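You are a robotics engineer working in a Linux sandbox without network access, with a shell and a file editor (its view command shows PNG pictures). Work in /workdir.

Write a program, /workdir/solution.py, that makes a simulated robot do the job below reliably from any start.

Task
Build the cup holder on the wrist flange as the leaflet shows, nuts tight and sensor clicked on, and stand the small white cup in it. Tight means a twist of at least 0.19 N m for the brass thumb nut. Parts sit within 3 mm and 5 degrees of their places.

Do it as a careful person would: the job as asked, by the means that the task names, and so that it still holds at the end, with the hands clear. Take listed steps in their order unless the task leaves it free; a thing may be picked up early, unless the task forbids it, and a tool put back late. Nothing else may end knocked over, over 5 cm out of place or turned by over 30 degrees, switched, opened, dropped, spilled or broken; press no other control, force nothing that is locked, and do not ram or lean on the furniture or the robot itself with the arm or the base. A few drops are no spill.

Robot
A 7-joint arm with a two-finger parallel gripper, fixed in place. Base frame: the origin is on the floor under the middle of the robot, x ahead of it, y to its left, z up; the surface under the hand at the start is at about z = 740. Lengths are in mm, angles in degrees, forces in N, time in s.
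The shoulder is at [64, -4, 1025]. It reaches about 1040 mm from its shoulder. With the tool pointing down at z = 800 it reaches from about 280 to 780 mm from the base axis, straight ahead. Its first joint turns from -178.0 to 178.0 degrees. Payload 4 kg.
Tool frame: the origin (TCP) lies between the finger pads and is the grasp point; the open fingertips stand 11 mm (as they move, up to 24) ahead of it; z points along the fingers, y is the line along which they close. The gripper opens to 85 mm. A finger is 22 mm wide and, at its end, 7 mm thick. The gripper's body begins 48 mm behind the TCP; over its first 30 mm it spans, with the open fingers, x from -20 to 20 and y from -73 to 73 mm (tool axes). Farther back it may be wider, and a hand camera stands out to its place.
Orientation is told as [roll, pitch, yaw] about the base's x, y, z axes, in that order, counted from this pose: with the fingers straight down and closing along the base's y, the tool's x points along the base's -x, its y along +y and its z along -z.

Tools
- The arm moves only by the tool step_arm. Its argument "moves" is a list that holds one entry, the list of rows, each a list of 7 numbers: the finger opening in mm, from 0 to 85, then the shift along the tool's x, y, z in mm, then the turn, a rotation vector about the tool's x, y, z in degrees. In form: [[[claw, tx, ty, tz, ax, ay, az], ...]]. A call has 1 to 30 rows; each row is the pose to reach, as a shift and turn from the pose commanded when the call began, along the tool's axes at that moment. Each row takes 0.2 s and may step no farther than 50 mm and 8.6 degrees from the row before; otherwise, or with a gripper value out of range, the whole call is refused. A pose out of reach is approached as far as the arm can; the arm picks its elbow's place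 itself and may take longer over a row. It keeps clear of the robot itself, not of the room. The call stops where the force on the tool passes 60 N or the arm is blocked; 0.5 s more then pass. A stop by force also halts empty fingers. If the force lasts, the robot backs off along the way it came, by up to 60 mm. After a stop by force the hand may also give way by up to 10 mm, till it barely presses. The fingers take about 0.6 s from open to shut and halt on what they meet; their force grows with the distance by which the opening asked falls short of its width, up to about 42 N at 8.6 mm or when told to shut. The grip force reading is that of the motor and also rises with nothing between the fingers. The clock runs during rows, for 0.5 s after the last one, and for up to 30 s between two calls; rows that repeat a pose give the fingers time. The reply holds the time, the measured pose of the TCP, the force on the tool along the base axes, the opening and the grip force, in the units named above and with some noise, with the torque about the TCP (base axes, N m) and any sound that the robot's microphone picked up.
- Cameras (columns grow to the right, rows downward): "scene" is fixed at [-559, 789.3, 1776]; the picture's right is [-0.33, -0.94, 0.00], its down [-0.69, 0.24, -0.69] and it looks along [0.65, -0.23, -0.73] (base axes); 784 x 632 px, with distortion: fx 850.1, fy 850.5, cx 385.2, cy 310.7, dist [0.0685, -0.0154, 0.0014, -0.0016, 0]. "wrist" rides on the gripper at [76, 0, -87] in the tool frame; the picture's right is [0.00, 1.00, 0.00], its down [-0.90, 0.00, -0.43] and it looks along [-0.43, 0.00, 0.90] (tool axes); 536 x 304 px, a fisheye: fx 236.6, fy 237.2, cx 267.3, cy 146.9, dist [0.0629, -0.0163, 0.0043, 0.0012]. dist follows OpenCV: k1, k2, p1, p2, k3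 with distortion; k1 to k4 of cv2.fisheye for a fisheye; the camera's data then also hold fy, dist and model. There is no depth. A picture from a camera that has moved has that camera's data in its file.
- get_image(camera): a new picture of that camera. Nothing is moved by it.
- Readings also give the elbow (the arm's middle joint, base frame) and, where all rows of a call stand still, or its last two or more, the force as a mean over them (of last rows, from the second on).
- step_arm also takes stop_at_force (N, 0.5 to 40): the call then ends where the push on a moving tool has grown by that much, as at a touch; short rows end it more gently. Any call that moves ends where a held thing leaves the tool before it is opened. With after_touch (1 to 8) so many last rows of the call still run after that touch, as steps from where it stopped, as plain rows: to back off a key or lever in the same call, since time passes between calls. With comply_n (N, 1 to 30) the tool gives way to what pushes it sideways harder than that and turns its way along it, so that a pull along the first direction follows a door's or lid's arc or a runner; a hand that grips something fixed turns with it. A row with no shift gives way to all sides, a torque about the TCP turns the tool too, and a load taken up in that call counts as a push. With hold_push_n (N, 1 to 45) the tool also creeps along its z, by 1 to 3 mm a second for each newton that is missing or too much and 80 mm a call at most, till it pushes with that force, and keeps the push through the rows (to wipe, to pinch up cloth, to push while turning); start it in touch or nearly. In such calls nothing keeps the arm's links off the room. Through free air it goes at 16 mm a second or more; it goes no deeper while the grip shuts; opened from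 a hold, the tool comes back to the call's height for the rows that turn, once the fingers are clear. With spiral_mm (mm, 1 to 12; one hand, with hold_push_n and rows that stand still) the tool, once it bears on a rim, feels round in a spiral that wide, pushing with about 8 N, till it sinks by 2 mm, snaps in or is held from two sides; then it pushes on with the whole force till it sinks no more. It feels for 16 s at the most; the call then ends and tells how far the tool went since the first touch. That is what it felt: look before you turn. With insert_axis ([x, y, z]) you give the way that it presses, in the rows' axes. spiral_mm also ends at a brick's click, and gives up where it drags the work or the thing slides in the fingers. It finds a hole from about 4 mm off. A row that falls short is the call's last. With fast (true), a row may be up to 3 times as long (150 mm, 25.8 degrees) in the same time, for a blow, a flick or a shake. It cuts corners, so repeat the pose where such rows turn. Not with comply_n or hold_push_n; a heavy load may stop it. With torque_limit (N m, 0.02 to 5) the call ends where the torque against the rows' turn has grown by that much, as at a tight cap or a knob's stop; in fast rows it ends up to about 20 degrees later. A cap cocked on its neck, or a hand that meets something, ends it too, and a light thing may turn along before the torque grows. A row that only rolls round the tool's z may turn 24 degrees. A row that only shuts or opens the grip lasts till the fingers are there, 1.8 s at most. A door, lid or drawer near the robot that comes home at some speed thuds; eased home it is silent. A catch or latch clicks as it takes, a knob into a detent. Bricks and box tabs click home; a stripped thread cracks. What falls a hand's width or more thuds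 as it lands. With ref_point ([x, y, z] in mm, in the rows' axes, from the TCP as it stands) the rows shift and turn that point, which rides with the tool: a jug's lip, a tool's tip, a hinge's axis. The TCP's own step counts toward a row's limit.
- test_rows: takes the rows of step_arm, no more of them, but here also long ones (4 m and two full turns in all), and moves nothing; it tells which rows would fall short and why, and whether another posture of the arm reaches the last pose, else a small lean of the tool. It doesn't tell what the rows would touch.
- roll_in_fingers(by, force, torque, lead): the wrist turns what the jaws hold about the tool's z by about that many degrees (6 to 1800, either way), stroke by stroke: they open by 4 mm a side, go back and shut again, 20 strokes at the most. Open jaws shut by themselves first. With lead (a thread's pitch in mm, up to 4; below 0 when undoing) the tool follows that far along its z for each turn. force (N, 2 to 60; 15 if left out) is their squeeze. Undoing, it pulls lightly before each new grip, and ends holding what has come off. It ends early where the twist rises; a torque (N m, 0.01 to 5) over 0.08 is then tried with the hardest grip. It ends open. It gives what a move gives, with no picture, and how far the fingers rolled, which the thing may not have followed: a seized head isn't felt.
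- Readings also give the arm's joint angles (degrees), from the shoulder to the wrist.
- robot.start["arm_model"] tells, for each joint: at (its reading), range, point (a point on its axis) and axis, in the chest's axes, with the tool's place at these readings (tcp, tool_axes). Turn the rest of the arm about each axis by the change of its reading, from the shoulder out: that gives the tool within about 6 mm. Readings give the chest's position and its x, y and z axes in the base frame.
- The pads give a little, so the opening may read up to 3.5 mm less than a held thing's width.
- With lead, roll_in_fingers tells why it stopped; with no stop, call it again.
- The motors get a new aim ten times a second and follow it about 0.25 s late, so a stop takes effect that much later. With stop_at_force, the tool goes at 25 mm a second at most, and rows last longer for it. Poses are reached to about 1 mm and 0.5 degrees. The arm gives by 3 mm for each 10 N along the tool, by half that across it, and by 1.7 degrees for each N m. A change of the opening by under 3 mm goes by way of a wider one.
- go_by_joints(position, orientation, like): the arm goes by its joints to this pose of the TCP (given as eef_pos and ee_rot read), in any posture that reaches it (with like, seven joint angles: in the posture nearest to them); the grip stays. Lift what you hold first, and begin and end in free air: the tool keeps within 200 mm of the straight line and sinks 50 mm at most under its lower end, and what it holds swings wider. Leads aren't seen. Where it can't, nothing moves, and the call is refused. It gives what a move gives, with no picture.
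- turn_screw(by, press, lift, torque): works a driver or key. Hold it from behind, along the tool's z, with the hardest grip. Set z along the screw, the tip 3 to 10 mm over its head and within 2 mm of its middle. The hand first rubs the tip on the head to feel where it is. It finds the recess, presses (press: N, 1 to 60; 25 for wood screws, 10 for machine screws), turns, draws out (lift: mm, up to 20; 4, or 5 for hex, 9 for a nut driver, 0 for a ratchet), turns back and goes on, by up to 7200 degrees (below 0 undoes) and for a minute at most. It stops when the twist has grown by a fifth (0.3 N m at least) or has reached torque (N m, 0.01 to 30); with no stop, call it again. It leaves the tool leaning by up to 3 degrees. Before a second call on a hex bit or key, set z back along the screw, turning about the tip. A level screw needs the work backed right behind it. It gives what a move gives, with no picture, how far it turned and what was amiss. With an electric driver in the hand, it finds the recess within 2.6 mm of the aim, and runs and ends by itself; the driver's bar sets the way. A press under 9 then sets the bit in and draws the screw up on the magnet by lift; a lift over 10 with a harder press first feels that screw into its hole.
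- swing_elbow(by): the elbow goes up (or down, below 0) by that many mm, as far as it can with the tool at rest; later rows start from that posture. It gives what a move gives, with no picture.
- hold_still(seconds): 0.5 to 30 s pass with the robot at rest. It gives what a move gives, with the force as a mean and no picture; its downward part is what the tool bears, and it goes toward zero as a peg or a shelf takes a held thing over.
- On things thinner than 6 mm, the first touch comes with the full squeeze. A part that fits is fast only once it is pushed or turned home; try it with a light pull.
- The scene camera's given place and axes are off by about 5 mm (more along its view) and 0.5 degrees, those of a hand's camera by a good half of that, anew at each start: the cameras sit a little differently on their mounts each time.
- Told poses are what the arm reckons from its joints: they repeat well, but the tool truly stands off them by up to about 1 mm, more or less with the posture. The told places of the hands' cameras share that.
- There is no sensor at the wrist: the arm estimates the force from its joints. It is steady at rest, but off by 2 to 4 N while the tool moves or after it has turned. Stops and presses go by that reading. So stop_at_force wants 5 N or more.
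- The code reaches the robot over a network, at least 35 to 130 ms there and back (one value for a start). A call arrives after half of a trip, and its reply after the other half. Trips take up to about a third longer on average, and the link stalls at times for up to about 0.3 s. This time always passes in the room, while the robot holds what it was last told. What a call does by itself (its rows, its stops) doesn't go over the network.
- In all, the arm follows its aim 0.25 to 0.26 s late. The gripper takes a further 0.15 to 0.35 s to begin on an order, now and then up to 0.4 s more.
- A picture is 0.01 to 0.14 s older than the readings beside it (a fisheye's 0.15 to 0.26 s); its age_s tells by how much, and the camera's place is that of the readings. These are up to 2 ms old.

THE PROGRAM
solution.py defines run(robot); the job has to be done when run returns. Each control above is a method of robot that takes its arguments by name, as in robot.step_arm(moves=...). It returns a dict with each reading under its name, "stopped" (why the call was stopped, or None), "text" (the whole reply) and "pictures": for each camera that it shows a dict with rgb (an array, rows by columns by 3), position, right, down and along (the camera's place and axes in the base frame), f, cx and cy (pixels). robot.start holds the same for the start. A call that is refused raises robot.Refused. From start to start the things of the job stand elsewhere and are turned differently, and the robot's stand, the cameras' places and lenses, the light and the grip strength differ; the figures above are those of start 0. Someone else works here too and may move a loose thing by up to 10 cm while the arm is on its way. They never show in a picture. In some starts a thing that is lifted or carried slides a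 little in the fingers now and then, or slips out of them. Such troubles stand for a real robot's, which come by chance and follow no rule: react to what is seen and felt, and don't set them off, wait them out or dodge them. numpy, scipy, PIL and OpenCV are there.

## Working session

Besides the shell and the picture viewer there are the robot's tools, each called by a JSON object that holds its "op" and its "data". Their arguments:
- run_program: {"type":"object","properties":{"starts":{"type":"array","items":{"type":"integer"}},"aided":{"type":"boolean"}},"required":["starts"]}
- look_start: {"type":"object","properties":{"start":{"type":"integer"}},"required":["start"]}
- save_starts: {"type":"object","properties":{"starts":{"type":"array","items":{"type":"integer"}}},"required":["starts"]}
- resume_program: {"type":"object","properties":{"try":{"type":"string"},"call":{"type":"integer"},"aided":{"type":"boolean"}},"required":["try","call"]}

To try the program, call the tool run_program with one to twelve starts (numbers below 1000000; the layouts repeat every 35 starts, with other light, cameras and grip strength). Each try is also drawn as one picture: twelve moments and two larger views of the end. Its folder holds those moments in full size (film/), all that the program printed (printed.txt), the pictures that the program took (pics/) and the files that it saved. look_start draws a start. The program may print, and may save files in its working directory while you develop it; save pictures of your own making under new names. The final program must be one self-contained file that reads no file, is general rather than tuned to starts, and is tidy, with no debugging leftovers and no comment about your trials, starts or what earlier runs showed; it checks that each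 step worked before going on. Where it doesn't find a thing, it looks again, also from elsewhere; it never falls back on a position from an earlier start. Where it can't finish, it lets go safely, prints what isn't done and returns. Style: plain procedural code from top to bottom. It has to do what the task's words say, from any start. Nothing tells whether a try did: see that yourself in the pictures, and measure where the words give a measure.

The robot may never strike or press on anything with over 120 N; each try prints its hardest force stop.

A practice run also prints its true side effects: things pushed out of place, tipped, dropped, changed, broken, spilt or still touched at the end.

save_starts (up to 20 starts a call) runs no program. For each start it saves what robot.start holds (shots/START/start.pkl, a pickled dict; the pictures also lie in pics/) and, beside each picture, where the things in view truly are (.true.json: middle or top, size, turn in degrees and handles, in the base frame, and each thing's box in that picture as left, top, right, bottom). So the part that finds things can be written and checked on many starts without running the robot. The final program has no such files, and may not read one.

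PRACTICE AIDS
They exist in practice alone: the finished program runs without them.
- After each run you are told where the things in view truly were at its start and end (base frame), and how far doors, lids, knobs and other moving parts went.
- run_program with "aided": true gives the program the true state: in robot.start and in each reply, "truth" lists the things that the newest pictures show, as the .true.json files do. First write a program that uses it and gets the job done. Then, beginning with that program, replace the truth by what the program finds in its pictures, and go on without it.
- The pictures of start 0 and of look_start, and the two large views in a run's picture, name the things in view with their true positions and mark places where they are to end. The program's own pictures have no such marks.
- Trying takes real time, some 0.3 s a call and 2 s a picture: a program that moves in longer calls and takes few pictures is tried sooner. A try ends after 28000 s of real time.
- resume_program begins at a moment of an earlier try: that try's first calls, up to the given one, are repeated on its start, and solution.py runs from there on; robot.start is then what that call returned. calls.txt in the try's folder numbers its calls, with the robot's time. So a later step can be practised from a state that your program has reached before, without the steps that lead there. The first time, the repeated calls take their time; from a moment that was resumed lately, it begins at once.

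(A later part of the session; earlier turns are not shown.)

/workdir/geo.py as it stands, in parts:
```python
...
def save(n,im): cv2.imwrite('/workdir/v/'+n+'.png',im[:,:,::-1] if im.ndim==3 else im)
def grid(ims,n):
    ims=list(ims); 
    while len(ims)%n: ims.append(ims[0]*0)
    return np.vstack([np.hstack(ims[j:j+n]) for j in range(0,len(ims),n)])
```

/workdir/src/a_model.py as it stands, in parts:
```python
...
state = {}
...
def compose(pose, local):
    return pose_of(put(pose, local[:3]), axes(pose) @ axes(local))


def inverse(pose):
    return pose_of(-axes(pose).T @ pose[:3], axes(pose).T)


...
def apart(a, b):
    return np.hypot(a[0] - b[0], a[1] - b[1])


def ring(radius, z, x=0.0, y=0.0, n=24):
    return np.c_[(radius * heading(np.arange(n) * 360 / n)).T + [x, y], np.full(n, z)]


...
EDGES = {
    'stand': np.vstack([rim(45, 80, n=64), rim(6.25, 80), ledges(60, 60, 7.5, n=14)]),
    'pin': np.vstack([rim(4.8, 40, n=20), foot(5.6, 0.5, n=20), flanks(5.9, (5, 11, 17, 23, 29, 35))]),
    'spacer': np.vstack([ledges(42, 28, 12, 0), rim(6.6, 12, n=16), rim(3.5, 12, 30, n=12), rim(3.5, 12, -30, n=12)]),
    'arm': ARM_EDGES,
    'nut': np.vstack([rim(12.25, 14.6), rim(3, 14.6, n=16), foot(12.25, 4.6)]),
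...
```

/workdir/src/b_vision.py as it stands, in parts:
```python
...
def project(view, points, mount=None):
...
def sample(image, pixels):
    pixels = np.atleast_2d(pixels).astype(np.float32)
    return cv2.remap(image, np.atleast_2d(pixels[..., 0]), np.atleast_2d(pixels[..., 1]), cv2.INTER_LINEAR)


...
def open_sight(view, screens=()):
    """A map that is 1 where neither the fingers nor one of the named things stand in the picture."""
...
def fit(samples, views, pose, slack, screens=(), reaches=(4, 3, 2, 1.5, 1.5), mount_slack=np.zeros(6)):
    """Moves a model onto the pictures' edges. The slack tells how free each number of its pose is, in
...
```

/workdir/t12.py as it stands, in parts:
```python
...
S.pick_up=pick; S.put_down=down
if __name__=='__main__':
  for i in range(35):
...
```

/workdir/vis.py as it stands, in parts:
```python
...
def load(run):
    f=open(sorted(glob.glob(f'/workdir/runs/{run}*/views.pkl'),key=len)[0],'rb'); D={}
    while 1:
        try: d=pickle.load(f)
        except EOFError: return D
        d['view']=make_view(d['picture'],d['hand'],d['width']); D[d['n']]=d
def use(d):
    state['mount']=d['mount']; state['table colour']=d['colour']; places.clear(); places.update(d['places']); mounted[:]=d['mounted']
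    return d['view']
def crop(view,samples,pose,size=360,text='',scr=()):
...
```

```bash
cd /workdir && sed -n '945,1100p' runs/020_start2/out.txt | cut -c1-260
```

```text
#    lamp -0.83 0.77
#    rest sensor [363.55 289.52 748.    90.     0.    43.74] share 0.62 merit 0.47
#     close_in>feel>follow 1106.5 [361.8, 291.2, 768.4] [-0.3, -30.0, -45.7] F [-0.8, -1.0, -0.2] Tz 0.2 w 32.4 0.0 j [-7, 46, 49, 32]   
#     pick_up>close_in>grip 1107.9 [361.7, 291.2, 768.5] [0.3, -29.8, -46.0] F [-0.3, -1.6, 0.3] Tz 0.1 w 16.1 37.0 j [-7, 46, 49, 32]   
# held {'pose': array([ 10.64,  -0.01, -29.72,  60.2 ,  -0.38, -90.14]), 'width': 16.1, 'opening': 32, 'spin': 0, 'goal': 0, 'cost': np.float64(21.016510899391463), 'name': 'sensor'}
#     pick_up>move>follow 1110.2 [361.4, 291.5, 925.6] [-0.1, -29.9, -46.3] F [-0.8, -1.4, 0.5] Tz -0.08 w 16.1 36.4 j [-13, 36, 69, 48]   HELD sensor [  0.8  -0.3 -24.2] tilt 90
# put down [364.46 289.48 740.     0.     0.    43.38] [350.53 304.53 764.     0.62  60.2  133.66]
# test would fall short: row 10, 11, 12, 13 (row 10: joint 6, 7 at its end (1 is at the shoulder); short by 2.0 mm and 18.0 degrees; another posture of the arm reaches the last pose)
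#     put_down>travel>follow 1113.0 [361.6, 291.6, 999.6] [-0.1, -0.3, -46.1] F [0.7, -2.0, 0.5] Tz -0.12 w 16.1 36.4 j [-21, 8, 69, 83]   HELD sensor [  1.3   0.6 -23.6] tilt 60
#     put_down>travel>go_elbow_up 1122.8 [351.0, 304.2, 1000.0] [-0.1, 0.1, 133.9] F [0.2, -5.4, 1.0] Tz -0.21 w 16.1 36.6 j [-17, 6, 68, -98]   HELD sensor [ -0.1   0.2 -24. ] tilt 60
#     put_down>travel>follow 1125.2 [350.2, 305.1, 924.7] [0.9, 60.2, 134.0] F [-1.0, -6.1, 2.0] Tz 0.73 w 16.1 36.7 j [-3, 47, 89, -148]   HELD sensor [  0.9   0.2 -24.1] tilt 0
#     put_down>move>follow 1126.8 [350.6, 304.2, 784.3] [0.9, 60.2, 134.0] F [0.2, -5.6, 3.7] Tz 0.51 w 16.1 36.5 j [-2, 48, 78, -158]   HELD sensor [  1.1  -0.2 -24.8] tilt 0
#     put_down>feel>follow 1130.0 [350.7, 304.7, 764.5] [0.9, 60.1, 134.0] F [-0.7, 0.4, 0.7] Tz 0.17 w 16.1 36.7 j [-2, 48, 77, -159] ["stopped in row 13: the force on the tool changed by as much as was asked; the commanded pose now lies on the row's line, as
#     put_down>move>follow 1130.8 [350.8, 304.6, 764.5] [0.9, 60.1, 134.0] F [-0.7, 0.4, 0.3] Tz 0.15 w 16.1 36.3 j [-2, 48, 77, -159]   HELD sensor [  0.3   0.2 -24.5] tilt 0
#     put_down>let_go>grip 1132.2 [350.7, 304.8, 765.4] [0.9, 60.1, 134.0] F [-0.1, -0.7, -0.4] Tz 0.11 w 32.4 0.1 j [-2, 48, 77, -159]   
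#     rise>move>follow 1133.9 [349.6, 304.1, 917.6] [0.9, 59.9, 134.0] F [0.1, -0.1, -0.3] Tz -0.1 w 32.4 0.0 j [-3, 46, 88, -148]   
# test would fall short: row 11, 12 (row 11: joint 6, 7 at its end (1 is at the shoulder); short by 1.0 mm and 46.0 degrees; another posture of the arm reaches the last pose)
#     views_round>travel>follow 1136.4 [349.8, 304.8, 1000.4] [-0.1, 0.1, 133.9] F [0.4, 1.4, -2.3] Tz -0.27 w 32.4 0.1 j [-16, 6, 68, -98]   
#     views_round>travel>go_elbow_up 1146.0 [343.8, 311.1, 1000.0] [0.3, -0.1, -46.3] F [0.1, 4.1, -4.2] Tz -0.17 w 32.4 0.0 j [-23, 8, 69, 78]   
#     views_round>travel>follow 1147.4 [343.8, 311.0, 916.7] [0.0, -0.1, -46.3] F [-0.1, 4.1, -3.9] Tz -0.15 w 32.4 0.1 j [-20, 10, 55, 76]   
#     examine>views_round>look 1148.4 [343.9, 311.0, 917.1] [0.0, 0.0, -46.3] F [-0.1, 4.1, -3.6] Tz -0.13 w 32.4 0.0 j [-20, 10, 55, 76]   
# picture 96 wall 1849
#       truth sensor[364, 289, 751]/-165/0
#     views_round>travel>follow 1151.7 [386.0, 310.6, 916.9] [-0.2, 0.0, -136.3] F [1.5, 2.2, -3.0] Tz -0.18 w 32.4 0.1 j [2, -1, 56, 1]   
#     examine>views_round>look 1152.8 [386.0, 310.6, 917.1] [-0.2, 0.0, -136.2] F [1.5, 1.6, -3.2] Tz -0.22 w 32.4 0.1 j [2, -1, 56, 1]   
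# picture 97 wall 1854
#       truth arm[416, 432, 842]/-45/0 sensor[364, 289, 751]/-165/0
#     views_round>travel>follow 1156.2 [385.8, 268.0, 916.9] [0.0, 0.1, 133.6] F [1.8, 2.4, -2.6] Tz -0.32 w 32.4 0.0 j [26, -12, 55, -74]   
#     examine>views_round>look 1157.2 [385.9, 267.7, 916.8] [0.1, 0.1, 133.6] F [1.4, 2.5, -2.7] Tz -0.33 w 32.4 0.0 j [26, -12, 55, -74]   
# picture 98 wall 1858
#       truth sensor[364, 289, 751]/-165/0
#    likely sensor [(np.float32(2.0146084), array([364.68, 289.57, 740.  ,   0.  ,   0.  ,   0.  ])), (np.float32(1.517995), array([370.68, 279.57, 748.  ,  90.  ,   0.  , 220.  ]))]
#    lamp 0.92 0.24
#    lamp 0.92 0.31
#    lamp 0.92 0.27
#    rest sensor [364.1  289.24 740.     0.    -0.     0.  ] share 0.94 merit 0.73
#    lamp 0.38 0.3
#    lamp 0.0 0.96
#    lamp -0.39 0.0
#    rest sensor [ 370.46  281.86  748.     90.      0.   -137.6 ] share 0.38 merit 0.38
#    lamp 0.26 0.56
#    lamp -0.28 0.43
#    lamp -0.27 0.59
#    rest sensor [375.21 288.83 748.    90.     0.   -89.72] share 0.22 merit 0.22
#    lamp 0.07 0.02
#    lamp -0.37 0.86
#    lamp -0.06 0.97
#    rest sensor [375.95 296.26 748.    90.     0.   -56.15] share 0.39 merit 0.36
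#    lamp -0.28 0.59
#    lamp -0.27 0.27
#    lamp 0.28 0.49
#    rest sensor [365.44 299.99 748.    90.     0.    -0.24] share 0.27 merit 0.27
#    lamp -0.92 0.24
#    lamp -0.92 0.31
#    lamp -0.92 0.26
#    rest sensor [364.12 289.19 761.5  180.     0.   180.  ] share 0.74 merit 0.74
#    lamp -0.38 0.13
#    lamp 0.0 0.71
#    lamp 0.39 0.02
#    rest sensor [355.99 297.63 748.    90.     0.    43.5 ] share 0.36 merit 0.29
#    lamp -0.27 0.32
#    lamp 0.27 0.43
#    lamp 0.28 0.73
#    rest sensor [353.38 290.57 748.    90.     0.    88.55] share 0.27 merit 0.27
#    lamp -0.08 0.0
#    lamp 0.37 0.93
#    lamp 0.06 0.98
#    rest sensor [358.16 284.27 748.    90.     0.   123.58] share 0.39 merit 0.39
#    lamp 0.27 0.38
#    lamp 0.28 0.41
#    lamp -0.27 0.67
#    rest sensor [363.06 277.99 748.    90.     0.   178.38] share 0.20 merit 0.20
# examined sensor [364.12 289.19 761.5  180.     0.   180.  ] 0.74
# grasp sensor {'pose': array([379.63, 286.46, 768.67,   0.  , -30.  , 170.  ]), 'width': 16, 'opening': 32, 'spin': 260, 'goal': 90, 'cost': np.float64(27.6536260083128)}
#     pick_up>travel>follow 1160.4 [379.5, 285.7, 917.1] [-0.1, -30.1, 170.0] F [2.0, 2.1, -2.7] Tz -0.24 w 32.4 0.1 j [9, -23, 85, -28]   
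#     install>pick_up>look 1161.4 [379.4, 285.8, 917.0] [-0.1, -30.1, 170.0] F [2.0, 2.7, -3.0] Tz -0.22 w 32.4 0.0 j [9, -23, 85, -28]   
# picture 99 wall 1867
#       truth sensor[364, 289, 751]/-165/0
#    likely liner [(np.float32(1.500529), array([223.  , 396.45, 740.  ,   0.  ,   0.  ,   0.  ])), (np.float32(1.4568734), array([259.  , 370.45, 766.24,  78.  ,   0.  , 210.  ]))]
# spot liner [219.41 398.67 740.     0.    -0.     0.  ] 0.98 moved 0.5
#    likely cup [(np.float32(0.23207034), array([408.83, 167.43, 740.  ,   0.  ,   0.  ,   0.  ])), (np.float32(0.37717617), array([425.83, 312.43, 759.86,  81.  ,   0.  , 290.  ]))]
# spot sensor [363.24 289.63 761.5  180.     0.   180.  ] 0.62 moved 1.0
#     close_in>move>follow 1163.4 [378.3, 286.4, 798.3] [-0.1, -30.3, 170.0] F [0.8, 2.5, -5.1] Tz -0.11 w 32.4 0.1 j [9, -26, 71, -22]   
#     pick_up>close_in>look 1164.5 [378.1, 286.7, 798.6] [-0.1, -30.1, 170.0] F [0.4, 2.3, -4.9] Tz -0.19 w 32.4 0.1 j [9, -26, 71, -22]   
# picture 100 wall 1872
#       truth sensor[364, 289, 751]/-165/0
# low [360.28 290.7  761.5  180.     0.   180.  ] 0.5573770491803278
#     rise>move>follow 1166.1 [378.6, 287.2, 917.4] [-0.1, -30.0, 170.0] F [1.3, 2.6, -3.3] Tz -0.22 w 32.4 0.1 j [10, -23, 85, -28]   
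#     views_round>travel>follow 1170.7 [346.5, 309.2, 916.9] [0.0, -0.3, -61.9] F [-0.3, 3.7, -3.6] Tz -0.1 w 32.4 0.0 j [-16, 8, 55, 63]   
#     views_round>travel>follow 1171.8 [342.2, 311.2, 917.5] [0.1, -0.2, -46.4] F [0.0, 2.6, -4.7] Tz -0.1 w 32.4 0.1 j [-20, 11, 55, 76]   
#     examine>views_round>look 1172.9 [342.2, 311.3, 917.6] [0.1, -0.2, -46.5] F [-0.4, 2.9, -4.8] Tz -0.11 w 32.4 0.0 j [-20, 10, 55, 76]   
# picture 101 wall 1882
#       truth sensor[364, 289, 751]/-165/0
#     views_round>travel>follow 1176.1 [385.0, 310.9, 916.6] [-0.1, -0.1, -136.2] F [-0.1, 1.6, -3.0] Tz -0.3 w 32.4 0.1 j [3, -2, 56, 2]   
#     examine>views_round>look 1177.2 [385.0, 310.9, 916.8] [0.0, -0.1, -136.1] F [-0.2, 1.6, -3.4] Tz -0.32 w 32.4 0.0 j [3, -2, 56, 2]   
# picture 102 wall 1889
#       truth arm[416, 432, 842]/-45/0 sensor[364, 289, 751]/-165/0
#     views_round>travel>follow 1180.4 [384.3, 267.5, 916.9] [-0.2, -0.1, 133.8] F [1.2, 1.5, -2.2] Tz -0.42 w 32.4 0.0 j [26, -13, 55, -73]   
#     examine>views_round>look 1181.5 [384.4, 267.6, 916.9] [-0.2, -0.1, 133.9] F [1.4, 2.1, -2.2] Tz -0.41 w 32.4 0.0 j [26, -13, 55, -72]   
# picture 103 wall 1892
#       truth sensor[364, 289, 751]/-165/0
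#    likely sensor [(np.float32(1.9943701), array([363.24, 289.63, 740.  ,   0.  ,   0.  ,   0.  ])), (np.float32(1.5051472), array([371.24, 279.63, 748.  ,  90.  ,   0.  , 220.  ]))]
#    lamp 0.92 0.25
#    lamp 0.92 0.28
#    lamp 0.92 0.28
#    rest sensor [363.93 289.36 740.     0.    -0.     0.  ] share 0.92 merit 0.64
#    lamp 0.39 0.0
#    lamp 0.07 0.68
#    lamp -0.38 0.29
#    rest sensor [ 370.75  279.61  748.     90.      0.   -146.23] share 0.33 merit 0.26
#    lamp 0.28 0.25
#    lamp -0.26 0.54
#    lamp -0.28 0.75
#    rest sensor [375.34 290.37 748.    90.     0.   -92.47] share 0.24 merit 0.24
#    lamp 0.04 0.12
#    lamp -0.38 0.89
#    lamp -0.01 0.94
#    rest sensor [374.69 298.03 748.    90.     0.   -49.75] share 0.36 merit 0.32
#    lamp -0.28 0.45
#    lamp -0.28 0.28
#    lamp 0.27 0.54
#    rest sensor [365.65 299.76 748.    90.     0.    -0.96] share 0.25 merit 0.25
#    lamp -0.92 0.25
#    lamp -0.92 0.25
#    lamp -0.92 0.26
#    rest sensor [364.11 289.49 761.5  180.     0.   180.  ] share 0.75 merit 0.81
#    lamp -0.38 0.0
#    lamp -0.08 0.58
#    lamp 0.38 0.42
#    rest sensor [358.72 297.55 748.    90.     0.    32.97] share 0.33 merit 0.33
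#    lamp -0.27 0.12
#    lamp 0.27 0.7
#    lamp 0.26 0.87
#    rest sensor [353.95 290.66 748.    90.     0.    89.93] share 0.24 merit 0.24
#    lamp -0.03 0.01
#    lamp 0.38 0.93
#    lamp 0.0 0.95
#    rest sensor [358.39 284.05 748.    90.     0.   131.47] share 0.36 merit 0.36
#    lamp 0.27 0.65
#    lamp 0.28 0.49
#    lamp -0.27 0.33
#    rest sensor [365.21 278.38 748.    90.     0.   178.47] share 0.23 merit 0.23
# examined sensor [364.11 289.49 761.5  180.     0.   180.  ] 0.75
# grasp sensor {'pose': array([379.62, 286.75, 768.67,   0.  , -30.  , 170.  ]), 'width': 16, 'opening': 32, 'spin': 260, 'goal': 90, 'cost': np.float64(27.649740323517698)}
#     pick_up>travel>follow 1184.8 [379.3, 286.5, 917.3] [0.2, -30.0, 169.7] F [2.0, 2.2, -2.8] Tz -0.2 w 32.4 0.2 j [10, -23, 85, -28]   
#     install>pick_up>look 1185.9 [379.4, 286.7, 917.4] [0.2, -30.0, 169.7] F [1.6, 2.2, -3.4] Tz -0.18 w 32.4 0.1 j [10, -23, 85, -28]   
# picture 104 wall 1899
#       truth sensor[364, 289, 751]/-165/0
#    likely liner [(np.float32(1.4645395), array([225.41, 396.67, 740.  ,   0.  ,   0.  ,   0.  ])), (np.float32(1.4405376), array([259.41, 370.67, 766.24,  78.  ,   0.  , 210.  ]))]
# spot liner [219.58 398.72 740.     0.    -0.     0.  ] 0.98 moved 0.2
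#    likely cup [(np.float32(0.21712588), array([410.83, 167.43, 740.  ,   0.  ,   0.  ,   0.  ])), (np.float32(0.32266465), array([416.83, 246.43, 759.86,  81.  ,   0.  , 230.  ]))]
# spot sensor [363.89 289.75 761.5  180.     0.   180.  ] 0.75 moved 0.3
#     close_in>move>follow 1187.9 [379.5, 287.6, 797.9] [0.3, -30.1, 169.7] F [1.6, 3.7, -4.2] Tz -0.09 w 32.4 0.1 j [10, -26, 71, -22]   
#     pick_up>close_in>look 1189.0 [379.4, 287.4, 798.6] [0.2, -30.0, 169.7] F [1.7, 3.7, -4.6] Tz -0.11 w 32.4 0.1 j [10, -26, 71, -22]   
# picture 105 wall 1904
#       truth sensor[364, 289, 751]/-165/0
```

```bash
cd /workdir && cat vis.py geo.py t21.py | head -120; cat ed.py; cat t25.py; cat t28.py
```

```text
import pickle,glob,sys
from solution import *
import solution as S, geo
S.dev_log=lambda *a:None
def load(run):
    f=open(sorted(glob.glob(f'/workdir/runs/{run}*/views.pkl'),key=len)[0],'rb'); D={}
    while 1:
        try: d=pickle.load(f)
        except EOFError: return D
        d['view']=make_view(d['picture'],d['hand'],d['width']); D[d['n']]=d
def use(d):
    state['mount']=d['mount']; state['table colour']=d['colour']; places.clear(); places.update(d['places']); mounted[:]=d['mounted']
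    return d['view']
def crop(view,samples,pose,size=360,text='',scr=()):
    sight=open_sight(view,scr); pts,found,n,w=find_edges(view,sight,samples,pose,state['mount'],1.5)
    al=project(view,put(pose,samples[:,:3])); uv=project(view,put(pose,pts)); c=(al.min(0)+al.max(0))/2; k=size/2/max(np.ptp(al,axis=0).max()*.7,14)
    M=np.array([[k,0,size/2-k*c[0]],[0,k,size/2-k*c[1]]]); im=cv2.warpAffine(view['rgb']*(.6+.4*sight[...,None]),M,(size,size),flags=cv2.INTER_CUBIC).clip(0,255).astype(np.uint8)
    for u,f,ww in zip(uv@M[:,:2].T+M[:,2],found@M[:,:2].T+M[:,2],w):
        cv2.circle(im,(int(u[0]*16),int(u[1]*16)),20,(255,0,0),-1,cv2.LINE_AA,4)
        if ww>.3: cv2.circle(im,(int(f[0]*16),int(f[1]*16)),14,(0,255,0),-1,cv2.LINE_AA,4)
    cv2.putText(im,text,(4,14),0,.5,(0,255,255),1); return im
import numpy as np, cv2, pickle, json
from scipy.spatial.transform import Rotation as Rot
R0=np.diag([-1.,1,-1])
def axes(p):
    M=np.array([p['right'],p['down'],p['along']],float).T
    u,_,v=np.linalg.svd(M); return u@v
def proj(p,P):
    c=(np.asarray(P,float)-p['position'])@axes(p)
    d=p['dist']
    if p['model']=='fisheye':
        r=np.hypot(c[...,0],c[...,1])+1e-12; t=np.arctan2(r,c[...,2]); t2=t*t
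        s=t*(1+t2*(d[0]+t2*(d[1]+t2*(d[2]+t2*d[3]))))/r
        x,y=c[...,0]*s,c[...,1]*s
    else:
        a,b=c[...,0]/c[...,2],c[...,1]/c[...,2]; r2=a*a+b*b
        k=1+r2*(d[0]+r2*(d[1]+r2*d[4]))
        x=a*k+2*d[2]*a*b+d[3]*(r2+2*a*a); y=b*k+d[2]*(r2+2*b*b)+2*d[3]*a*b
    return np.stack([p['f']*x+p['cx'],p['fy']*y+p['cy']],-1)
def rays(p,uv):
    uv=np.asarray(uv,float).reshape(-1,1,2)
    K=np.array([[p['f'],0,p['cx']],[0,p['fy'],p['cy']],[0,0,1]])
    n=(cv2.fisheye.undistortPoints(uv,K,np.array(p['dist'],float)) if p['model']=='fisheye' else cv2.undistortPoints(uv,K,np.array(p['dist'],float))).reshape(-1,2)
    r=np.c_[n,np.ones(len(n))]@axes(p).T
    return r/np.linalg.norm(r,axis=1)[:,None]
def onz(p,uv,z):
    r=rays(p,uv); return p['position']+r*((z-p['position'][2])/r[:,2])[:,None]
def tri(ps,uvs):
    A=0;b=0
    for p,uv in zip(ps,uvs):
        r=rays(p,uv)[0]; M=np.eye(3)-np.outer(r,r); A=A+M; b=b+M@p['position']
    return np.linalg.solve(A,b)
def ortho(p,c,half,res,z,yaw=0):
    n=int(2*half/res); g=(np.arange(n)-(n-1)/2)*res
    X,Y=np.meshgrid(g,-g); a=np.radians(yaw)
    P=np.stack([c[0]+X*np.cos(a)-Y*np.sin(a),c[1]+X*np.sin(a)+Y*np.cos(a),0*X+z],-1)
    uv=proj(p,P).astype(np.float32)
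    return cv2.remap(p['rgb'],uv[...,0],uv[...,1],cv2.INTER_CUBIC)
def start(i): return pickle.load(open(f'/workdir/shots/{i}/start.pkl','rb'))
def truth(i): return json.load(open(f'/workdir/shots/{i}/pics/000_scene.true.json'))['things']
def save(n,im): cv2.imwrite('/workdir/v/'+n+'.png',im[:,:,::-1] if im.ndim==3 else im)
def grid(ims,n):
    ims=list(ims); 
    while len(ims)%n: ims.append(ims[0]*0)
    return np.vstack([np.hstack(ims[j:j+n]) for j in range(0,len(ims),n)])
from vis import *
def cr(d,name,size=300,half=None):
    v=use(d); p=d['places'].get(name)
    k=kind_of(name)
    t=min([t for t in d['truth'] if t['name'].endswith(k)],key=lambda t:apart(t['centre'],d['hand']))
    c=project(v,np.array(t['centre'],float)); R=max(t['size'])*.8
    s=v['f']*R/np.linalg.norm(v['position']-t['centre'])
    kk=size/2/s
    M=np.array([[kk,0,size/2-kk*c[0]],[0,kk,size/2-kk*c[1]]]); im=cv2.warpAffine(v['rgb'],M,(size,size),flags=cv2.INTER_CUBIC).clip(0,255).astype(np.uint8)
    cv2.putText(im,'%d %s t%d x%.1f'%(d['n'],k,t['tilt'],kk),(4,14),0,.5,(0,255,255),1); return im
D=load('019_start2')
ims=[cr(D[n],name,250) for name,ns in (('pin',(22,23,25,26,27,28)),('first nut',(37,38,40,47,48,50)),('first nut',(32,33,42,43,45,46)),('sensor',(69,70,72,74,75,77)),('liner',(111,112,114,116,117,119)),('cup',(148,149,150,151,152,143))) for n in ns]
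geo.save('fallen',geo.grid(ims,6))
def sub(path, old, new, count=1):
    s=open(path).read()
    assert old in s, (path, old)
    open(path,'w').write(s.replace(old,new,count))
def span(path, start, end, new):
    s=open(path).read()
    i=s.index(start); j=s.index(end,i) if end else len(s)
    open(path,'w').write(s[:i]+new+s[j:])
A,B,C,D,Z=['src/%s.py'%n for n in ('a_model','b_vision','c_motion','d_work','z_dev')]
from vis import *
import time
LOG=[]
S.dev_log=lambda *a:LOG.append(a)
for run in sys.argv[2:]:
    D=load(run)
    for n,d in D.items():
        e=D.get(n+1)
        if d['colour'] is None or d['held'] or 'pin' not in d['places'] or not e or e['held']: continue
        if abs(abs(wrap(d['hand'][5]-e['hand'][5]))-90)>3 or apart(d['hand'],e['hand'])>3 or abs(d['hand'][4])>3 or abs(e['hand'][4])>3: continue
        for name,p in d['places'].items():
            k=kind_of(name)
            if k not in ROLLS or apart(p,d['hand'])>60 or sys.argv[1] not in (k,'all'): continue
            ts=[t for t in d['truth'] or [] if t['name'].endswith(k)]
            if not ts: continue
            t=min(ts,key=lambda t:apart(t['centre'],p))
            v=use(d); places[name]=upright(*p[:2],740); LOG.clear(); t0=time.time()
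            S.views_round=lambda *a:[v,e['view']]; state['held']=None
            ok=examine(name,p); q=places[name]
            good=ok and abs(roll_of(name)-t['tilt'])<20 and apart(middle(k,q),t['centre'])<3
            dirn='' if roll_of(name)%180==0 else 'dyaw %.0f'%wrap(q[5]-p[5])
            R=sorted([(a[3].split()[-1],a[3].split()[1],abs(a[2][3])) for a in LOG if a[0]=='   rest'],reverse=True)
            print('ok ' if good else 'BAD',run[4:],n,k,'true',t['tilt'],'got',roll_of(name) if ok else None,'err %.1f'%apart(middle(k,q),t['centre']),dirn,'|',[round(float(s),1) for a in LOG if a[0]=='   likely' for s,_ in a[2]],' '.join('[%d %s %s]'%(r[2],r[1],r[0]) for r in R[:4]),'%.1fs'%(time.time()-t0))
from vis import *
CZ={'pin':20,'spacer':6,'arm':9.6,'nut':7.3,'sensor':11.5,'liner':12,'cup':40.7}
for run in sorted(glob.glob('runs/017*')):
    D=load(run[5:])
    for n,d in D.items():
        if d['held'] and d['hand'][2]>830 and abs(d['hand'][4])<2:
            name=d['held']['name']; k=kind_of(name); v=use(d); exp=compose(d['hand'],d['held']['pose'])
            ts=[t for t in d['truth'] if t['name'].endswith({'spacer':'plate'}.get(k,k))]
            if not ts: continue
            t=min(ts,key=lambda t:apart(t['centre'],exp))
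            tr=put(inverse(exp),t['centre'])-[49.5*(k=='arm'),0,CZ[k]]
            out=''
            for sl in ((0.3,0.3,4,0,0,0),(2,0.3,4,0,0,0),(2,.3,4,0,4,0)):
                p,_,s=fit(EDGES[k],[v],exp,sl,reaches=(8,6,4,3,2,1.5,1.5)); c=compose(inverse(exp),p)
                out+=' | x%5.1f z%5.1f p%5.1f %.2f'%(c[0],c[2],c[4],s)
            print(run[9:].ljust(8),n,k.ljust(6),'true x%5.1f z%5.1f t%d'%(tr[0],tr[2],t['tilt']),out)
```

```bash
cd /workdir && cat > t40.py <<'E'
from vis import *
def cr(d,k,size=220):
    v=use(d)
    t=min([t for t in d['truth'] if t['name'].endswith(k)],key=lambda t:apart(t['centre'],d['hand']))
    c=project(v,np.array(t['centre'],float)); R=max(t['size'])*.8
    s=v['f']*R/np.linalg.norm(v['position']-t['centre'])
    kk=size/2/s
    M=np.array([[kk,0,size/2-kk*c[0]],[0,kk,size/2-kk*c[1]]]); im=cv2.warpAffine(v['rgb'],M,(size,size),flags=cv2.INTER_CUBIC).clip(0,255).astype(np.uint8)
    cv2.putText(im,'%d %s t%d x%.1f'%(d['n'],k,t['tilt'],kk),(4,14),0,.5,(0,255,255),1); return im
if __name__=='__main__':
    D=load('020_start2')
    ims=[]
    for n,d in D.items():
        ts=[t for t in d['truth'] or [] if t['name'].endswith('sensor')]
        if ts and apart(ts[0]['centre'],d['hand'])<60 and 72<n<101: ims.append(cr(d,'sensor'))
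    geo.save('sens',geo.grid(ims,7))
E
python t40.py
```

```text
(no output)
```

View /workdir/v/sens.png

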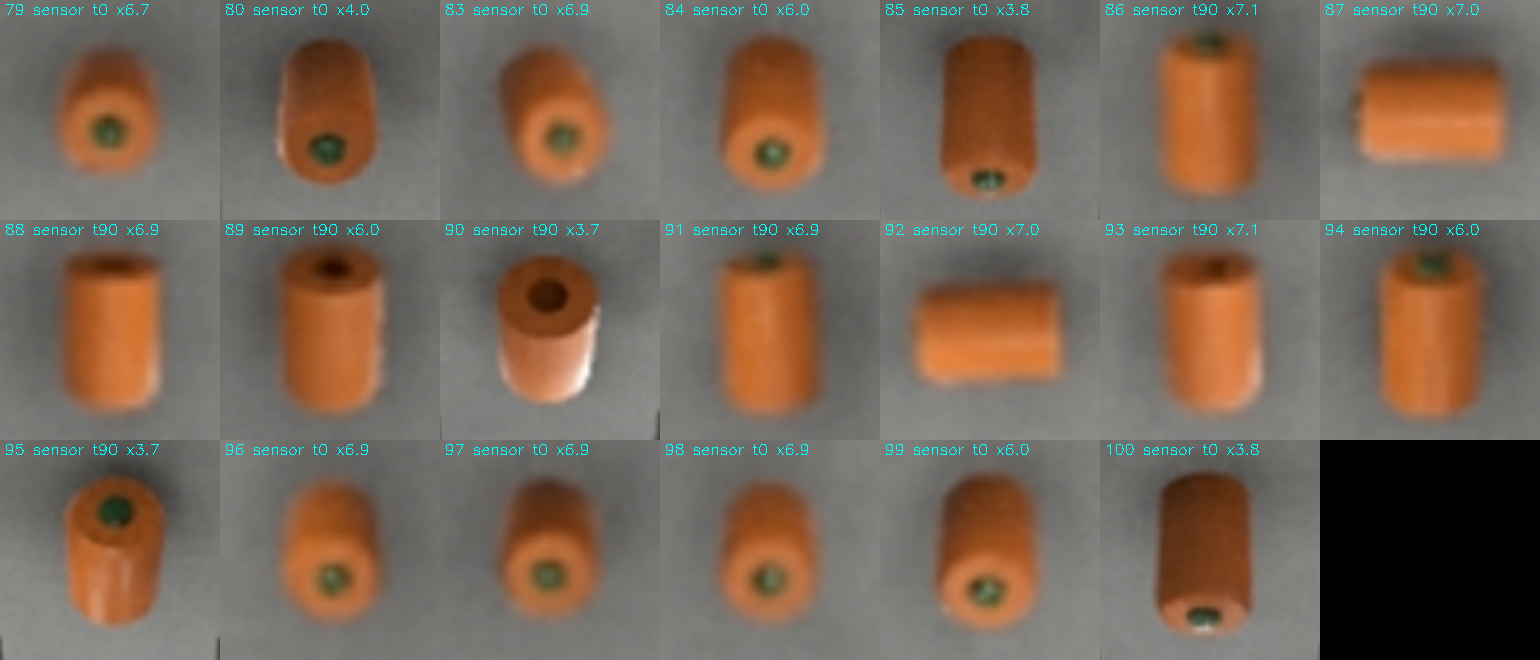

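```bash
cd /workdir && cat > t41.py <<'E'
from vis import *
import collections
out=collections.defaultdict(list)
for run in sorted(glob.glob('runs/01[5-9]*')+glob.glob('runs/020_start2*')):
    try: D=load(run[5:])
    except Exception as e: continue
    for n,d in D.items():
        if d.get('colour') is None or d['held'] or 'sensor' not in d['places']: continue
        ts=[t for t in d['truth'] or [] if t['name'].endswith('sensor')]
        if not ts or apart(ts[0]['centre'],d['hand'])>60 or ts[0]['centre'][2]>800: continue
        t=ts[0]; v=use(d)
        image=(cv2.GaussianBlur(v['rgb'],(0,0),0.7)+2)/state['table colour']
        r,g,b=cv2.split(image.astype(np.float32)); ratio=(g-r)/(g+r)
        if t['tilt'] in (0,180) or t['tilt']<3 or t['tilt']>177:
            top=np.array([t['centre'][0],t['centre'][1],762.])
            px=project(v,top+np.vstack([ring(1.5,0,n=6),ring(3,0,n=8),[[0,0,0]]]))
            if sample(open_sight(v),px).min()<.9: continue
            s=sample(ratio,px)[0]
            out[(run[5:],round(t['tilt']/90)*90)].append((round(float(s.max()),2),round(float(s[:6].mean()),2)))
for k,v in out.items():
    a=np.array(v); print(k,len(v),'max: %.2f..%.2f'%(a[:,0].min(),a[:,0].max()),'mean: %.2f..%.2f'%(a[:,1].min(),a[:,1].max()))
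E
python t41.py
```

```text
('017_start12', 0) 5 max: 0.02..0.16 mean: -0.06..-0.04
('017_start19', 0) 4 max: -0.02..0.12 mean: -0.09..0.00
('017_start27', 0) 2 max: -0.02..0.13 mean: -0.08..-0.02
('017_start28', 0) 4 max: -0.03..0.12 mean: -0.09..-0.01
('017_start3', 0) 2 max: -0.06..0.11 mean: -0.10..-0.04
('017_start31', 0) 2 max: 0.04..0.15 mean: -0.03..0.02
('017_start8', 0) 5 max: 0.02..0.20 mean: -0.08..0.04
('019_start11', 0) 5 max: -0.02..0.21 mean: -0.11..0.08
('019_start2', 0) 5 max: -0.14..0.05 mean: -0.20..-0.06
('020_start2', 0) 174 max: -0.18..0.15 mean: -0.23..0.03
```

```bash
cd /workdir && sed -n '4135,4345p' runs/020_start2/out.txt | grep -v "^#     \(examine\|views\|rise\)" | cut -c1-250 | grep -n "in hand\|liner miss\|short\|HELD\|TROUBLE\|held\|low\|picture" | cut -c1-250 | head -90
```

```text
1:#     close_in>move>follow 2508.1 [244.6, 415.8, 798.7] [-0.1, -0.2, -119.8] F [0.9, -0.1, -0.3] Tz -0.02 w 74.4 0.0 j [12, -12, 39, 6]   
3:# picture 315 wall 3430
5:# low [244.32 415.64 740.     0.    -0.     0.  ] 0.9875
8:#     close_in>feel>follow 2511.1 [244.0, 415.4, 774.9] [-0.1, -0.2, -119.8] F [-0.8, -0.1, 1.5] Tz 0.08 w 74.4 0.0 j [11, -13, 36, 6]   
10:# held {'pose': array([ -0.43,   0.  , -35.2 ,   0.1 ,   0.1 ,   0.  ]), 'width': 59.2, 'opening': 74, 'spin': np.float64(239.99239915346112), 'goal': None, 'cost': np.float64(0.5901371754386304), 'name': 'liner'}
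11:#     pick_up>move>follow 2515.5 [244.3, 415.3, 929.9] [-0.1, -0.1, -120.2] F [0.0, -0.7, -0.9] Tz -0.03 w 59.2 36.9 j [16, -8, 59, 2]   HELD liner [ -0.1   0.8 -22.9] tilt 0
12:#     insert>travel>follow 2518.5 [446.4, 401.3, 930.5] [0.1, -0.1, -45.2] F [-1.0, 2.1, -1.5] Tz -0.01 w 59.2 36.6 j [-2, 1, 69, 88]   HELD liner [  0.6   0.2 -23.5] tilt 0
13:#     insert>move>follow 2519.4 [446.3, 401.0, 887.0] [0.2, -0.1, -45.2] F [-0.3, 1.9, -1.6] Tz 0.22 w 59.2 36.6 j [-2, 2, 62, 88]   HELD liner [  0.5   0.4 -23. ] tilt 0
14:#     insert>gauge>look 2520.5 [446.2, 401.0, 887.1] [0.1, -0.1, -45.2] F [-0.5, 1.3, -2.3] Tz 0.2 w 59.2 36.8 j [-2, 2, 62, 88]   HELD liner [  0.5   0.5 -23.1] tilt 0
15:# picture 316 wall 3445
17:# in hand [ 0.17 -0.04  0.6  -0.   -0.   -0.  ] 0.91
18:# liner miss [ -0.25   1.47 -20.07] 0.92
19:#     insert>move>follow 2521.4 [446.1, 403.2, 884.9] [0.1, -0.1, -45.2] F [-0.8, 1.4, -1.3] Tz 0.31 w 59.2 36.9 j [-2, 2, 62, 87]   HELD liner [  0.   -0.3 -22.9] tilt 0
20:#     insert>feel>follow 2523.3 [446.3, 403.5, 875.1] [0.1, -0.1, -45.2] F [-0.1, 0.6, 1.8] Tz -0.07 w 59.2 36.7 j [-2, 2, 61, 87] ["stopped in row 7: the force on the tool changed by as much as was asked; the commanded pose now lies on the row's 
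21:# short 14.5
22:#     is_home>gauge>look 2524.4 [446.3, 403.5, 875.1] [0.1, -0.1, -45.2] F [0.1, 0.7, 1.4] Tz -0.08 w 59.2 36.5 j [-2, 2, 61, 87]   HELD liner [  0.8   0.1 -23.1] tilt 0
23:# picture 317 wall 3452
25:# in hand [ 0.2  -0.23  0.4  -0.   -0.   -0.  ] 0.93
26:# TROUBLE the liner does not go onto its seat
28:#     put_down>travel>follow 2530.8 [415.5, 271.3, 930.3] [0.0, -0.3, -142.2] F [0.5, -0.9, 0.8] Tz -0.28 w 59.2 36.5 j [21, -10, 59, 11]   HELD liner [ -0.3   0.5 -23.3] tilt 0
29:#     put_down>move>follow 2532.4 [415.0, 270.6, 795.2] [-0.1, -0.3, -142.1] F [0.8, -2.1, 0.9] Tz -0.22 w 59.2 36.8 j [17, -17, 39, 16]   HELD liner [ -0.5   1.1 -23.2] tilt 0
30:#     put_down>feel>follow 2535.7 [415.4, 271.6, 775.1] [-0.1, -0.3, -142.1] F [-1.1, -1.2, 1.6] Tz 0.04 w 59.2 37.0 j [16, -18, 36, 17] ["stopped in row 13: the force on the tool changed by as much as was asked; the commanded pose now lies on the
31:#     put_down>move>follow 2536.5 [415.2, 271.4, 776.1] [-0.1, -0.3, -142.1] F [-0.9, -0.7, 0.0] Tz -0.07 w 59.2 36.6 j [16, -18, 36, 17]   HELD liner [ -0.5   0.8 -23.1] tilt 0
34:#     pick_up>travel>follow 2540.6 [415.4, 271.3, 917.0] [0.0, -0.2, -135.5] F [-0.6, 0.0, 0.2] Tz -0.09 w 74.0 0.0 j [18, -9, 57, 16]   
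36:# picture 318 wall 3470
42:#     close_in>move>follow 2543.6 [416.1, 271.5, 798.4] [-0.1, -0.3, -135.0] F [-0.9, 0.5, 1.2] Tz -0.02 w 74.0 0.0 j [15, -15, 39, 21]   
44:# picture 319 wall 3473
46:# low [415.63 271.86 740.     0.    -0.     0.  ] 0.9875
49:#     close_in>feel>follow 2546.6 [415.7, 272.3, 774.5] [-0.1, -0.2, -135.0] F [0.6, -0.3, -0.1] Tz 0.03 w 74.0 0.0 j [14, -15, 35, 22]   
51:# held {'pose': array([  0.51,   0.  , -34.8 ,   0.2 ,  -0.1 ,   0.  ]), 'width': 58.8, 'opening': 74, 'spin': np.float64(224.99239915346112), 'goal': None, 'cost': np.float64(0.7597123997463661), 'name': 'liner'}
52:#     pick_up>move>follow 2550.8 [415.6, 271.5, 929.6] [-0.2, 0.1, -135.0] F [1.0, 0.0, -1.1] Tz -0.09 w 58.8 36.3 j [19, -10, 59, 17]   HELD liner [  0.8   1.4 -22.6] tilt 0
53:#     insert>travel>follow 2554.2 [445.5, 402.4, 929.5] [-0.1, 0.2, -45.1] F [0.1, 1.9, -2.9] Tz 0.1 w 58.8 36.6 j [-4, 3, 69, 87]   HELD liner [  1.4   0.8 -23.5] tilt 0
54:#     insert>move>follow 2555.1 [445.9, 402.6, 887.2] [0.0, 0.3, -45.2] F [-0.3, 2.4, -1.8] Tz -0.01 w 58.8 37.0 j [-5, 3, 63, 86]   HELD liner [  1.3   0.4 -23.2] tilt 0
55:#     insert>gauge>look 2556.2 [445.6, 402.4, 887.1] [-0.1, 0.2, -45.1] F [-0.4, 2.4, -2.5] Tz -0.01 w 58.8 36.6 j [-5, 3, 63, 86]   HELD liner [  2.1   0.  -23.1] tilt 0
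56:# picture 320 wall 3486
58:# in hand [ 0.13 -0.06  0.51 -0.   -0.    0.  ] 0.9
59:# liner miss [ -0.26   0.64 -20.35] 0.9
60:#     insert>move>follow 2557.1 [445.7, 402.5, 884.8] [-0.1, 0.2, -45.1] F [0.3, 2.5, -2.2] Tz 0.14 w 58.8 36.9 j [-5, 3, 63, 86]   HELD liner [  2.1  -0.1 -22.8] tilt 0
61:#     insert>feel>follow 2560.2 [445.8, 402.7, 861.1] [-0.1, 0.2, -45.2] F [-0.2, 0.1, 1.0] Tz 0.12 w 58.8 36.7 j [-3, 2, 59, 87] ["stopped in row 11: the force on the tool changed by as much as was asked; the commanded pose now lies on the row's 
62:# short 0.8
65:# picture 321 wall 3494
69:#     pick_up>travel>follow 2567.2 [518.5, 202.4, 918.0] [0.1, 0.1, -149.7] F [-0.4, -3.6, 2.2] Tz -0.2 w 74.8 0.1 j [23, -14, 62, 18]   
71:# picture 322 wall 3498
75:#     close_in>move>follow 2569.8 [518.1, 201.9, 857.3] [0.1, 0.0, -150.1] F [0.4, -3.2, 1.8] Tz -0.13 w 74.8 0.0 j [22, -17, 54, 20]   
77:# picture 323 wall 3501
79:# low [517.33 202.11 740.     0.    -0.     0.  ] 0.9659090909090909
81:#     close_in>feel>follow 2574.5 [517.5, 202.0, 798.5] [0.1, 0.0, -150.1] F [1.7, -0.2, -1.0] Tz -0.03 w 74.8 0.2 j [20, -19, 46, 22]   
83:# held {'pose': array([  0.1,   0. , -59. ,   0. ,  -0. ,   0. ]), 'width': 54.8, 'opening': 74, 'spin': np.float64(209.99239915346112), 'goal': None, 'cost': np.float64(0.5941836737902383), 'name': 'cup'}
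84:#     pick_up>move>follow 2578.2 [517.8, 202.3, 954.1] [0.1, 0.0, -150.1] F [1.4, 0.1, -1.7] Tz -0.19 w 54.8 8.9 j [24, -13, 68, 17]   HELD cup [ -0.9   0.8 -18.1] tilt 0
86:# TROUBLE TEST DROP of the cup
87:# picture 324 wall 3511
89:# picture 325 wall 3514
91:# picture 326 wall 3518
106:#     pick_up>travel>follow 2598.1 [511.7, 238.9, 917.3] [0.2, 0.0, -150.1] F [0.8, 0.5, -0.2] Tz -0.06 w 74.0 0.0 j [-8, 5, 62, -2]   
108:# picture 327 wall 3525
112:#     close_in>move>follow 2600.7 [512.2, 239.1, 856.1] [0.2, -0.1, -150.1] F [0.0, 0.2, 0.6] Tz -0.01 w 74.0 0.0 j [-7, 6, 53, -3]   
114:# picture 328 wall 3528
116:# low [512.18 239.1  740.     0.    -0.     0.  ] 0.9772727272727273
118:#     close_in>feel>follow 2605.4 [511.9, 239.1, 798.3] [0.2, 0.0, -150.1] F [1.6, -0.4, -0.3] Tz 0.21 w 74.0 0.0 j [-7, 7, 45, -3]   
120:# held {'pose': array([ -0.59,   0.  , -58.7 ,   0.1 ,   0.2 ,   0.  ]), 'width': 54.8, 'opening': 74, 'spin': np.float64(209.99239915346112), 'goal': None, 'cost': np.float64(0.1911002754888557), 'name': 'cup'}
121:#     pick_up>move>follow 2609.1 [512.3, 238.8, 953.9] [-0.1, -0.1, -150.1] F [1.8, 0.1, -0.4] Tz -0.12 w 54.8 7.7 j [-8, 5, 68, -2]   HELD cup [ -0.2   1.1 -17.9] tilt 0
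122:#     insert>travel>follow 2612.9 [446.0, 401.8, 953.6] [0.0, -0.1, -45.1] F [0.0, 3.2, -1.0] Tz 0.13 w 54.8 7.2 j [-33, 22, 75, 73]   HELD cup [ -0.2   0.1 -17.6] tilt 0
123:#     insert>move>follow 2613.8 [446.3, 401.3, 920.2] [0.0, -0.1, -45.2] F [0.0, 2.4, -1.1] Tz 0.32 w 54.8 8.1 j [-32, 23, 71, 72]   HELD cup [ -0.   -0.4 -18.2] tilt 0
124:#     insert>gauge>look 2614.9 [446.1, 401.2, 920.8] [0.0, -0.1, -45.2] F [0.3, 3.0, -1.6] Tz 0.27 w 54.8 7.5 j [-32, 23, 71, 72]   HELD cup [  0.   -0.2 -17.8] tilt 0
125:# picture 329 wall 3541
127:# in hand [ 3.73  0.07 -1.16 -0.   -0.    0.  ] 0.45
128:# TROUBLE the cup has shifted in the fingers
130:#     put_down>travel>follow 2621.4 [498.9, 286.3, 954.5] [-0.1, 0.0, -146.3] F [0.5, -0.1, -1.7] Tz -0.12 w 54.8 7.7 j [-9, 5, 69, -3]   HELD cup [ -0.7   0.9 -18.5] tilt 0
131:#     put_down>move>follow 2623.0 [499.2, 287.0, 818.1] [-0.1, -0.2, -146.3] F [0.7, -0.6, -0.3] Tz -0.06 w 54.8 7.9 j [-8, 7, 50, -5]   HELD cup [ -0.2   1.3 -18.1] tilt 0
132:#     put_down>feel>follow 2626.2 [499.0, 286.8, 798.7] [-0.1, -0.2, -146.3] F [-0.2, 0.0, -0.5] Tz 0.29 w 54.8 7.1 j [-8, 7, 47, -5] ["stopped in row 12: the force on the tool changed by as much as was asked; the commanded pose now lies on the r
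133:#     put_down>move>follow 2626.9 [499.0, 286.9, 799.2] [-0.1, -0.2, -146.3] F [-0.3, 0.2, -1.6] Tz 0.22 w 54.8 7.3 j [-8, 7, 47, -5]   HELD cup [ -0.4   1.3 -18.2] tilt 0
136:#     pick_up>travel>follow 2630.7 [499.0, 287.2, 917.2] [-0.1, -0.2, -149.8] F [0.6, -0.1, -0.7] Tz -0.06 w 74.4 0.0 j [-8, 5, 64, -7]   
138:# picture 330 wall 3558
142:#     close_in>move>follow 2633.4 [499.4, 286.5, 856.0] [-0.1, -0.3, -149.8] F [0.3, -0.2, 0.1] Tz 0.21 w 74.4 0.1 j [-7, 6, 55, -7]   
144:# picture 331 wall 3561
146:# low [499.4  286.41 740.     0.    -0.     0.  ] 0.9886363636363636
148:#     close_in>feel>follow 2638.1 [500.1, 286.1, 798.5] [-0.1, -0.2, -149.8] F [-0.5, 0.0, -0.1] Tz -0.03 w 74.4 0.2 j [-7, 6, 47, -8]   
150:# held {'pose': array([ -0.01,   0.  , -58.6 ,  -0.1 ,   0.  ,   0.  ]), 'width': 54.8, 'opening': 74, 'spin': np.float64(209.99239915346112), 'goal': None, 'cost': np.float64(0.3302171117995067), 'name': 'cup'}
151:#     pick_up>move>follow 2641.8 [499.8, 286.0, 954.0] [0.1, 0.0, -150.2] F [-0.4, -0.8, -1.9] Tz -0.1 w 54.8 6.7 j [-8, 5, 69, -7]   HELD cup [ -1.    0.6 -18. ] tilt 0
152:#     insert>travel>follow 2645.6 [445.9, 401.6, 953.5] [0.2, 0.0, -45.2] F [0.1, 2.0, -1.9] Tz 0.0 w 54.8 7.3 j [-33, 22, 75, 74]   HELD cup [  0.5  -0.4 -18.5] tilt 0
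153:#     insert>move>follow 2646.6 [446.4, 402.1, 920.3] [0.2, 0.0, -45.2] F [-1.0, 2.3, -1.8] Tz 0.12 w 54.8 7.0 j [-32, 23, 70, 73]   HELD cup [  0.5   0.3 -18.3] tilt 0
154:#     insert>gauge>look 2647.6 [446.4, 402.0, 920.8] [0.3, 0.0, -45.2] F [-0.7, 2.2, -1.8] Tz 0.12 w 54.8 6.9 j [-32, 23, 70, 73]   HELD cup [  0.4   0.3 -17.8] tilt 0
155:# picture 332 wall 3573
157:# in hand [ 3.49 -0.02 -1.1  -0.   -0.    0.  ] 0.47
158:# TROUBLE the cup has shifted in the fingers
160:#     put_down>travel>follow 2654.2 [499.6, 287.7, 953.4] [0.0, 0.1, -146.5] F [-0.3, -0.9, -0.7] Tz -0.01 w 54.8 7.3 j [-8, 5, 69, -4]   HELD cup [  0.1   0.8 -18.4] tilt 0
161:#     put_down>move>follow 2655.7 [499.2, 287.3, 818.9] [0.0, 0.1, -146.5] F [-0.1, -0.5, -1.0] Tz -0.13 w 54.8 6.9 j [-7, 7, 50, -5]   HELD cup [ -0.5   0.7 -17.9] tilt 0
162:#     put_down>feel>follow 2659.1 [498.6, 287.5, 798.6] [0.0, 0.1, -146.5] F [-0.7, 0.6, 0.7] Tz 0.09 w 54.8 7.0 j [-7, 7, 47, -5] ["stopped in row 13: the force on the tool changed by as much as was asked; the commanded pose now lies on the row'
163:#     put_down>move>follow 2659.8 [498.6, 286.3, 798.9] [0.0, 0.1, -146.5] F [0.1, -0.4, -0.5] Tz 0.01 w 54.8 6.9 j [-7, 7, 47, -5]   HELD cup [ -0.1   0.5 -17.9] tilt 0
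166:#     pick_up>travel>follow 2663.7 [498.8, 287.1, 917.0] [0.3, -0.1, -150.1] F [-0.9, 0.4, 0.3] Tz -0.02 w 74.0 0.1 j [-7, 5, 64, -7]   
```

```bash
cd /workdir && cat > t42.py <<'E'
from vis import *
ims=[]
for run in ('020_start2','017_start12','017_start19','017_start27','017_start31','017_start8'):
    D=load(run)
    for n,d in D.items():
        if d['held'] and d['held']['name']=='cup' and d['hand'][2]>830 and n not in (335,):
            v=use(d); exp=compose(d['hand'],d['held']['pose'])
            p,_,s=fit(EDGES['cup'],[v],exp,(2,.3,4,0,0,0),reaches=(8,6,4,3,2,1.5,1.5))
            p2,_,s2=fit(EDGES['cup'],[v],exp,(1,.3,4,0,0,0))
            print(run,n,compose(inverse(exp),p).round(1),s,compose(inverse(exp),p2).round(1),s2)
            ims.append(crop(v,EDGES['cup'],exp,400,'%s %d'%(run,n)))
geo.save('cuph',geo.grid(ims[:8],4))
E
python t42.py
```

```text
020_start2 329 [ 3.7  0.1 -1.2 -0.  -0.   0. ] 0.45 [ 0.1 -0.   1.3 -0.  -0.   0. ] 0.5964912280701754
020_start2 332 [ 3.5 -0.  -1.1 -0.  -0.   0. ] 0.4666666666666667 [-0.2 -0.1  1.4 -0.  -0.   0. ] 0.631578947368421
020_start2 338 [ 0.4  0.1  1.5 -0.  -0.  -0. ] 0.6551724137931034 [ 0.3  0.1  1.5 -0.  -0.  -0. ] 0.6724137931034483
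017_start12 61 [-0.8  0.3  1.3 -0.   0.  -0. ] 0.603448275862069 [-0.8  0.3  1.3 -0.   0.  -0. ] 0.6206896551724138
017_start19 56 [ 0.2  0.1 -0.   0.  -0.  -0. ] 0.6949152542372882 [ 0.2  0.1 -0.   0.  -0.  -0. ] 0.6779661016949152
017_start31 67 [ 0.9  0.1 -0.   0.  -0.  -0. ] 0.711864406779661 [ 0.8  0.2  0.1  0.  -0.  -0. ] 0.7457627118644068
017_start8 56 [-1.4 -0.5  1.6 -0.  -0.   0. ] 0.45614035087719296 [-0.7 -0.3  0.8 -0.  -0.   0. ] 0.40350877192982454
```

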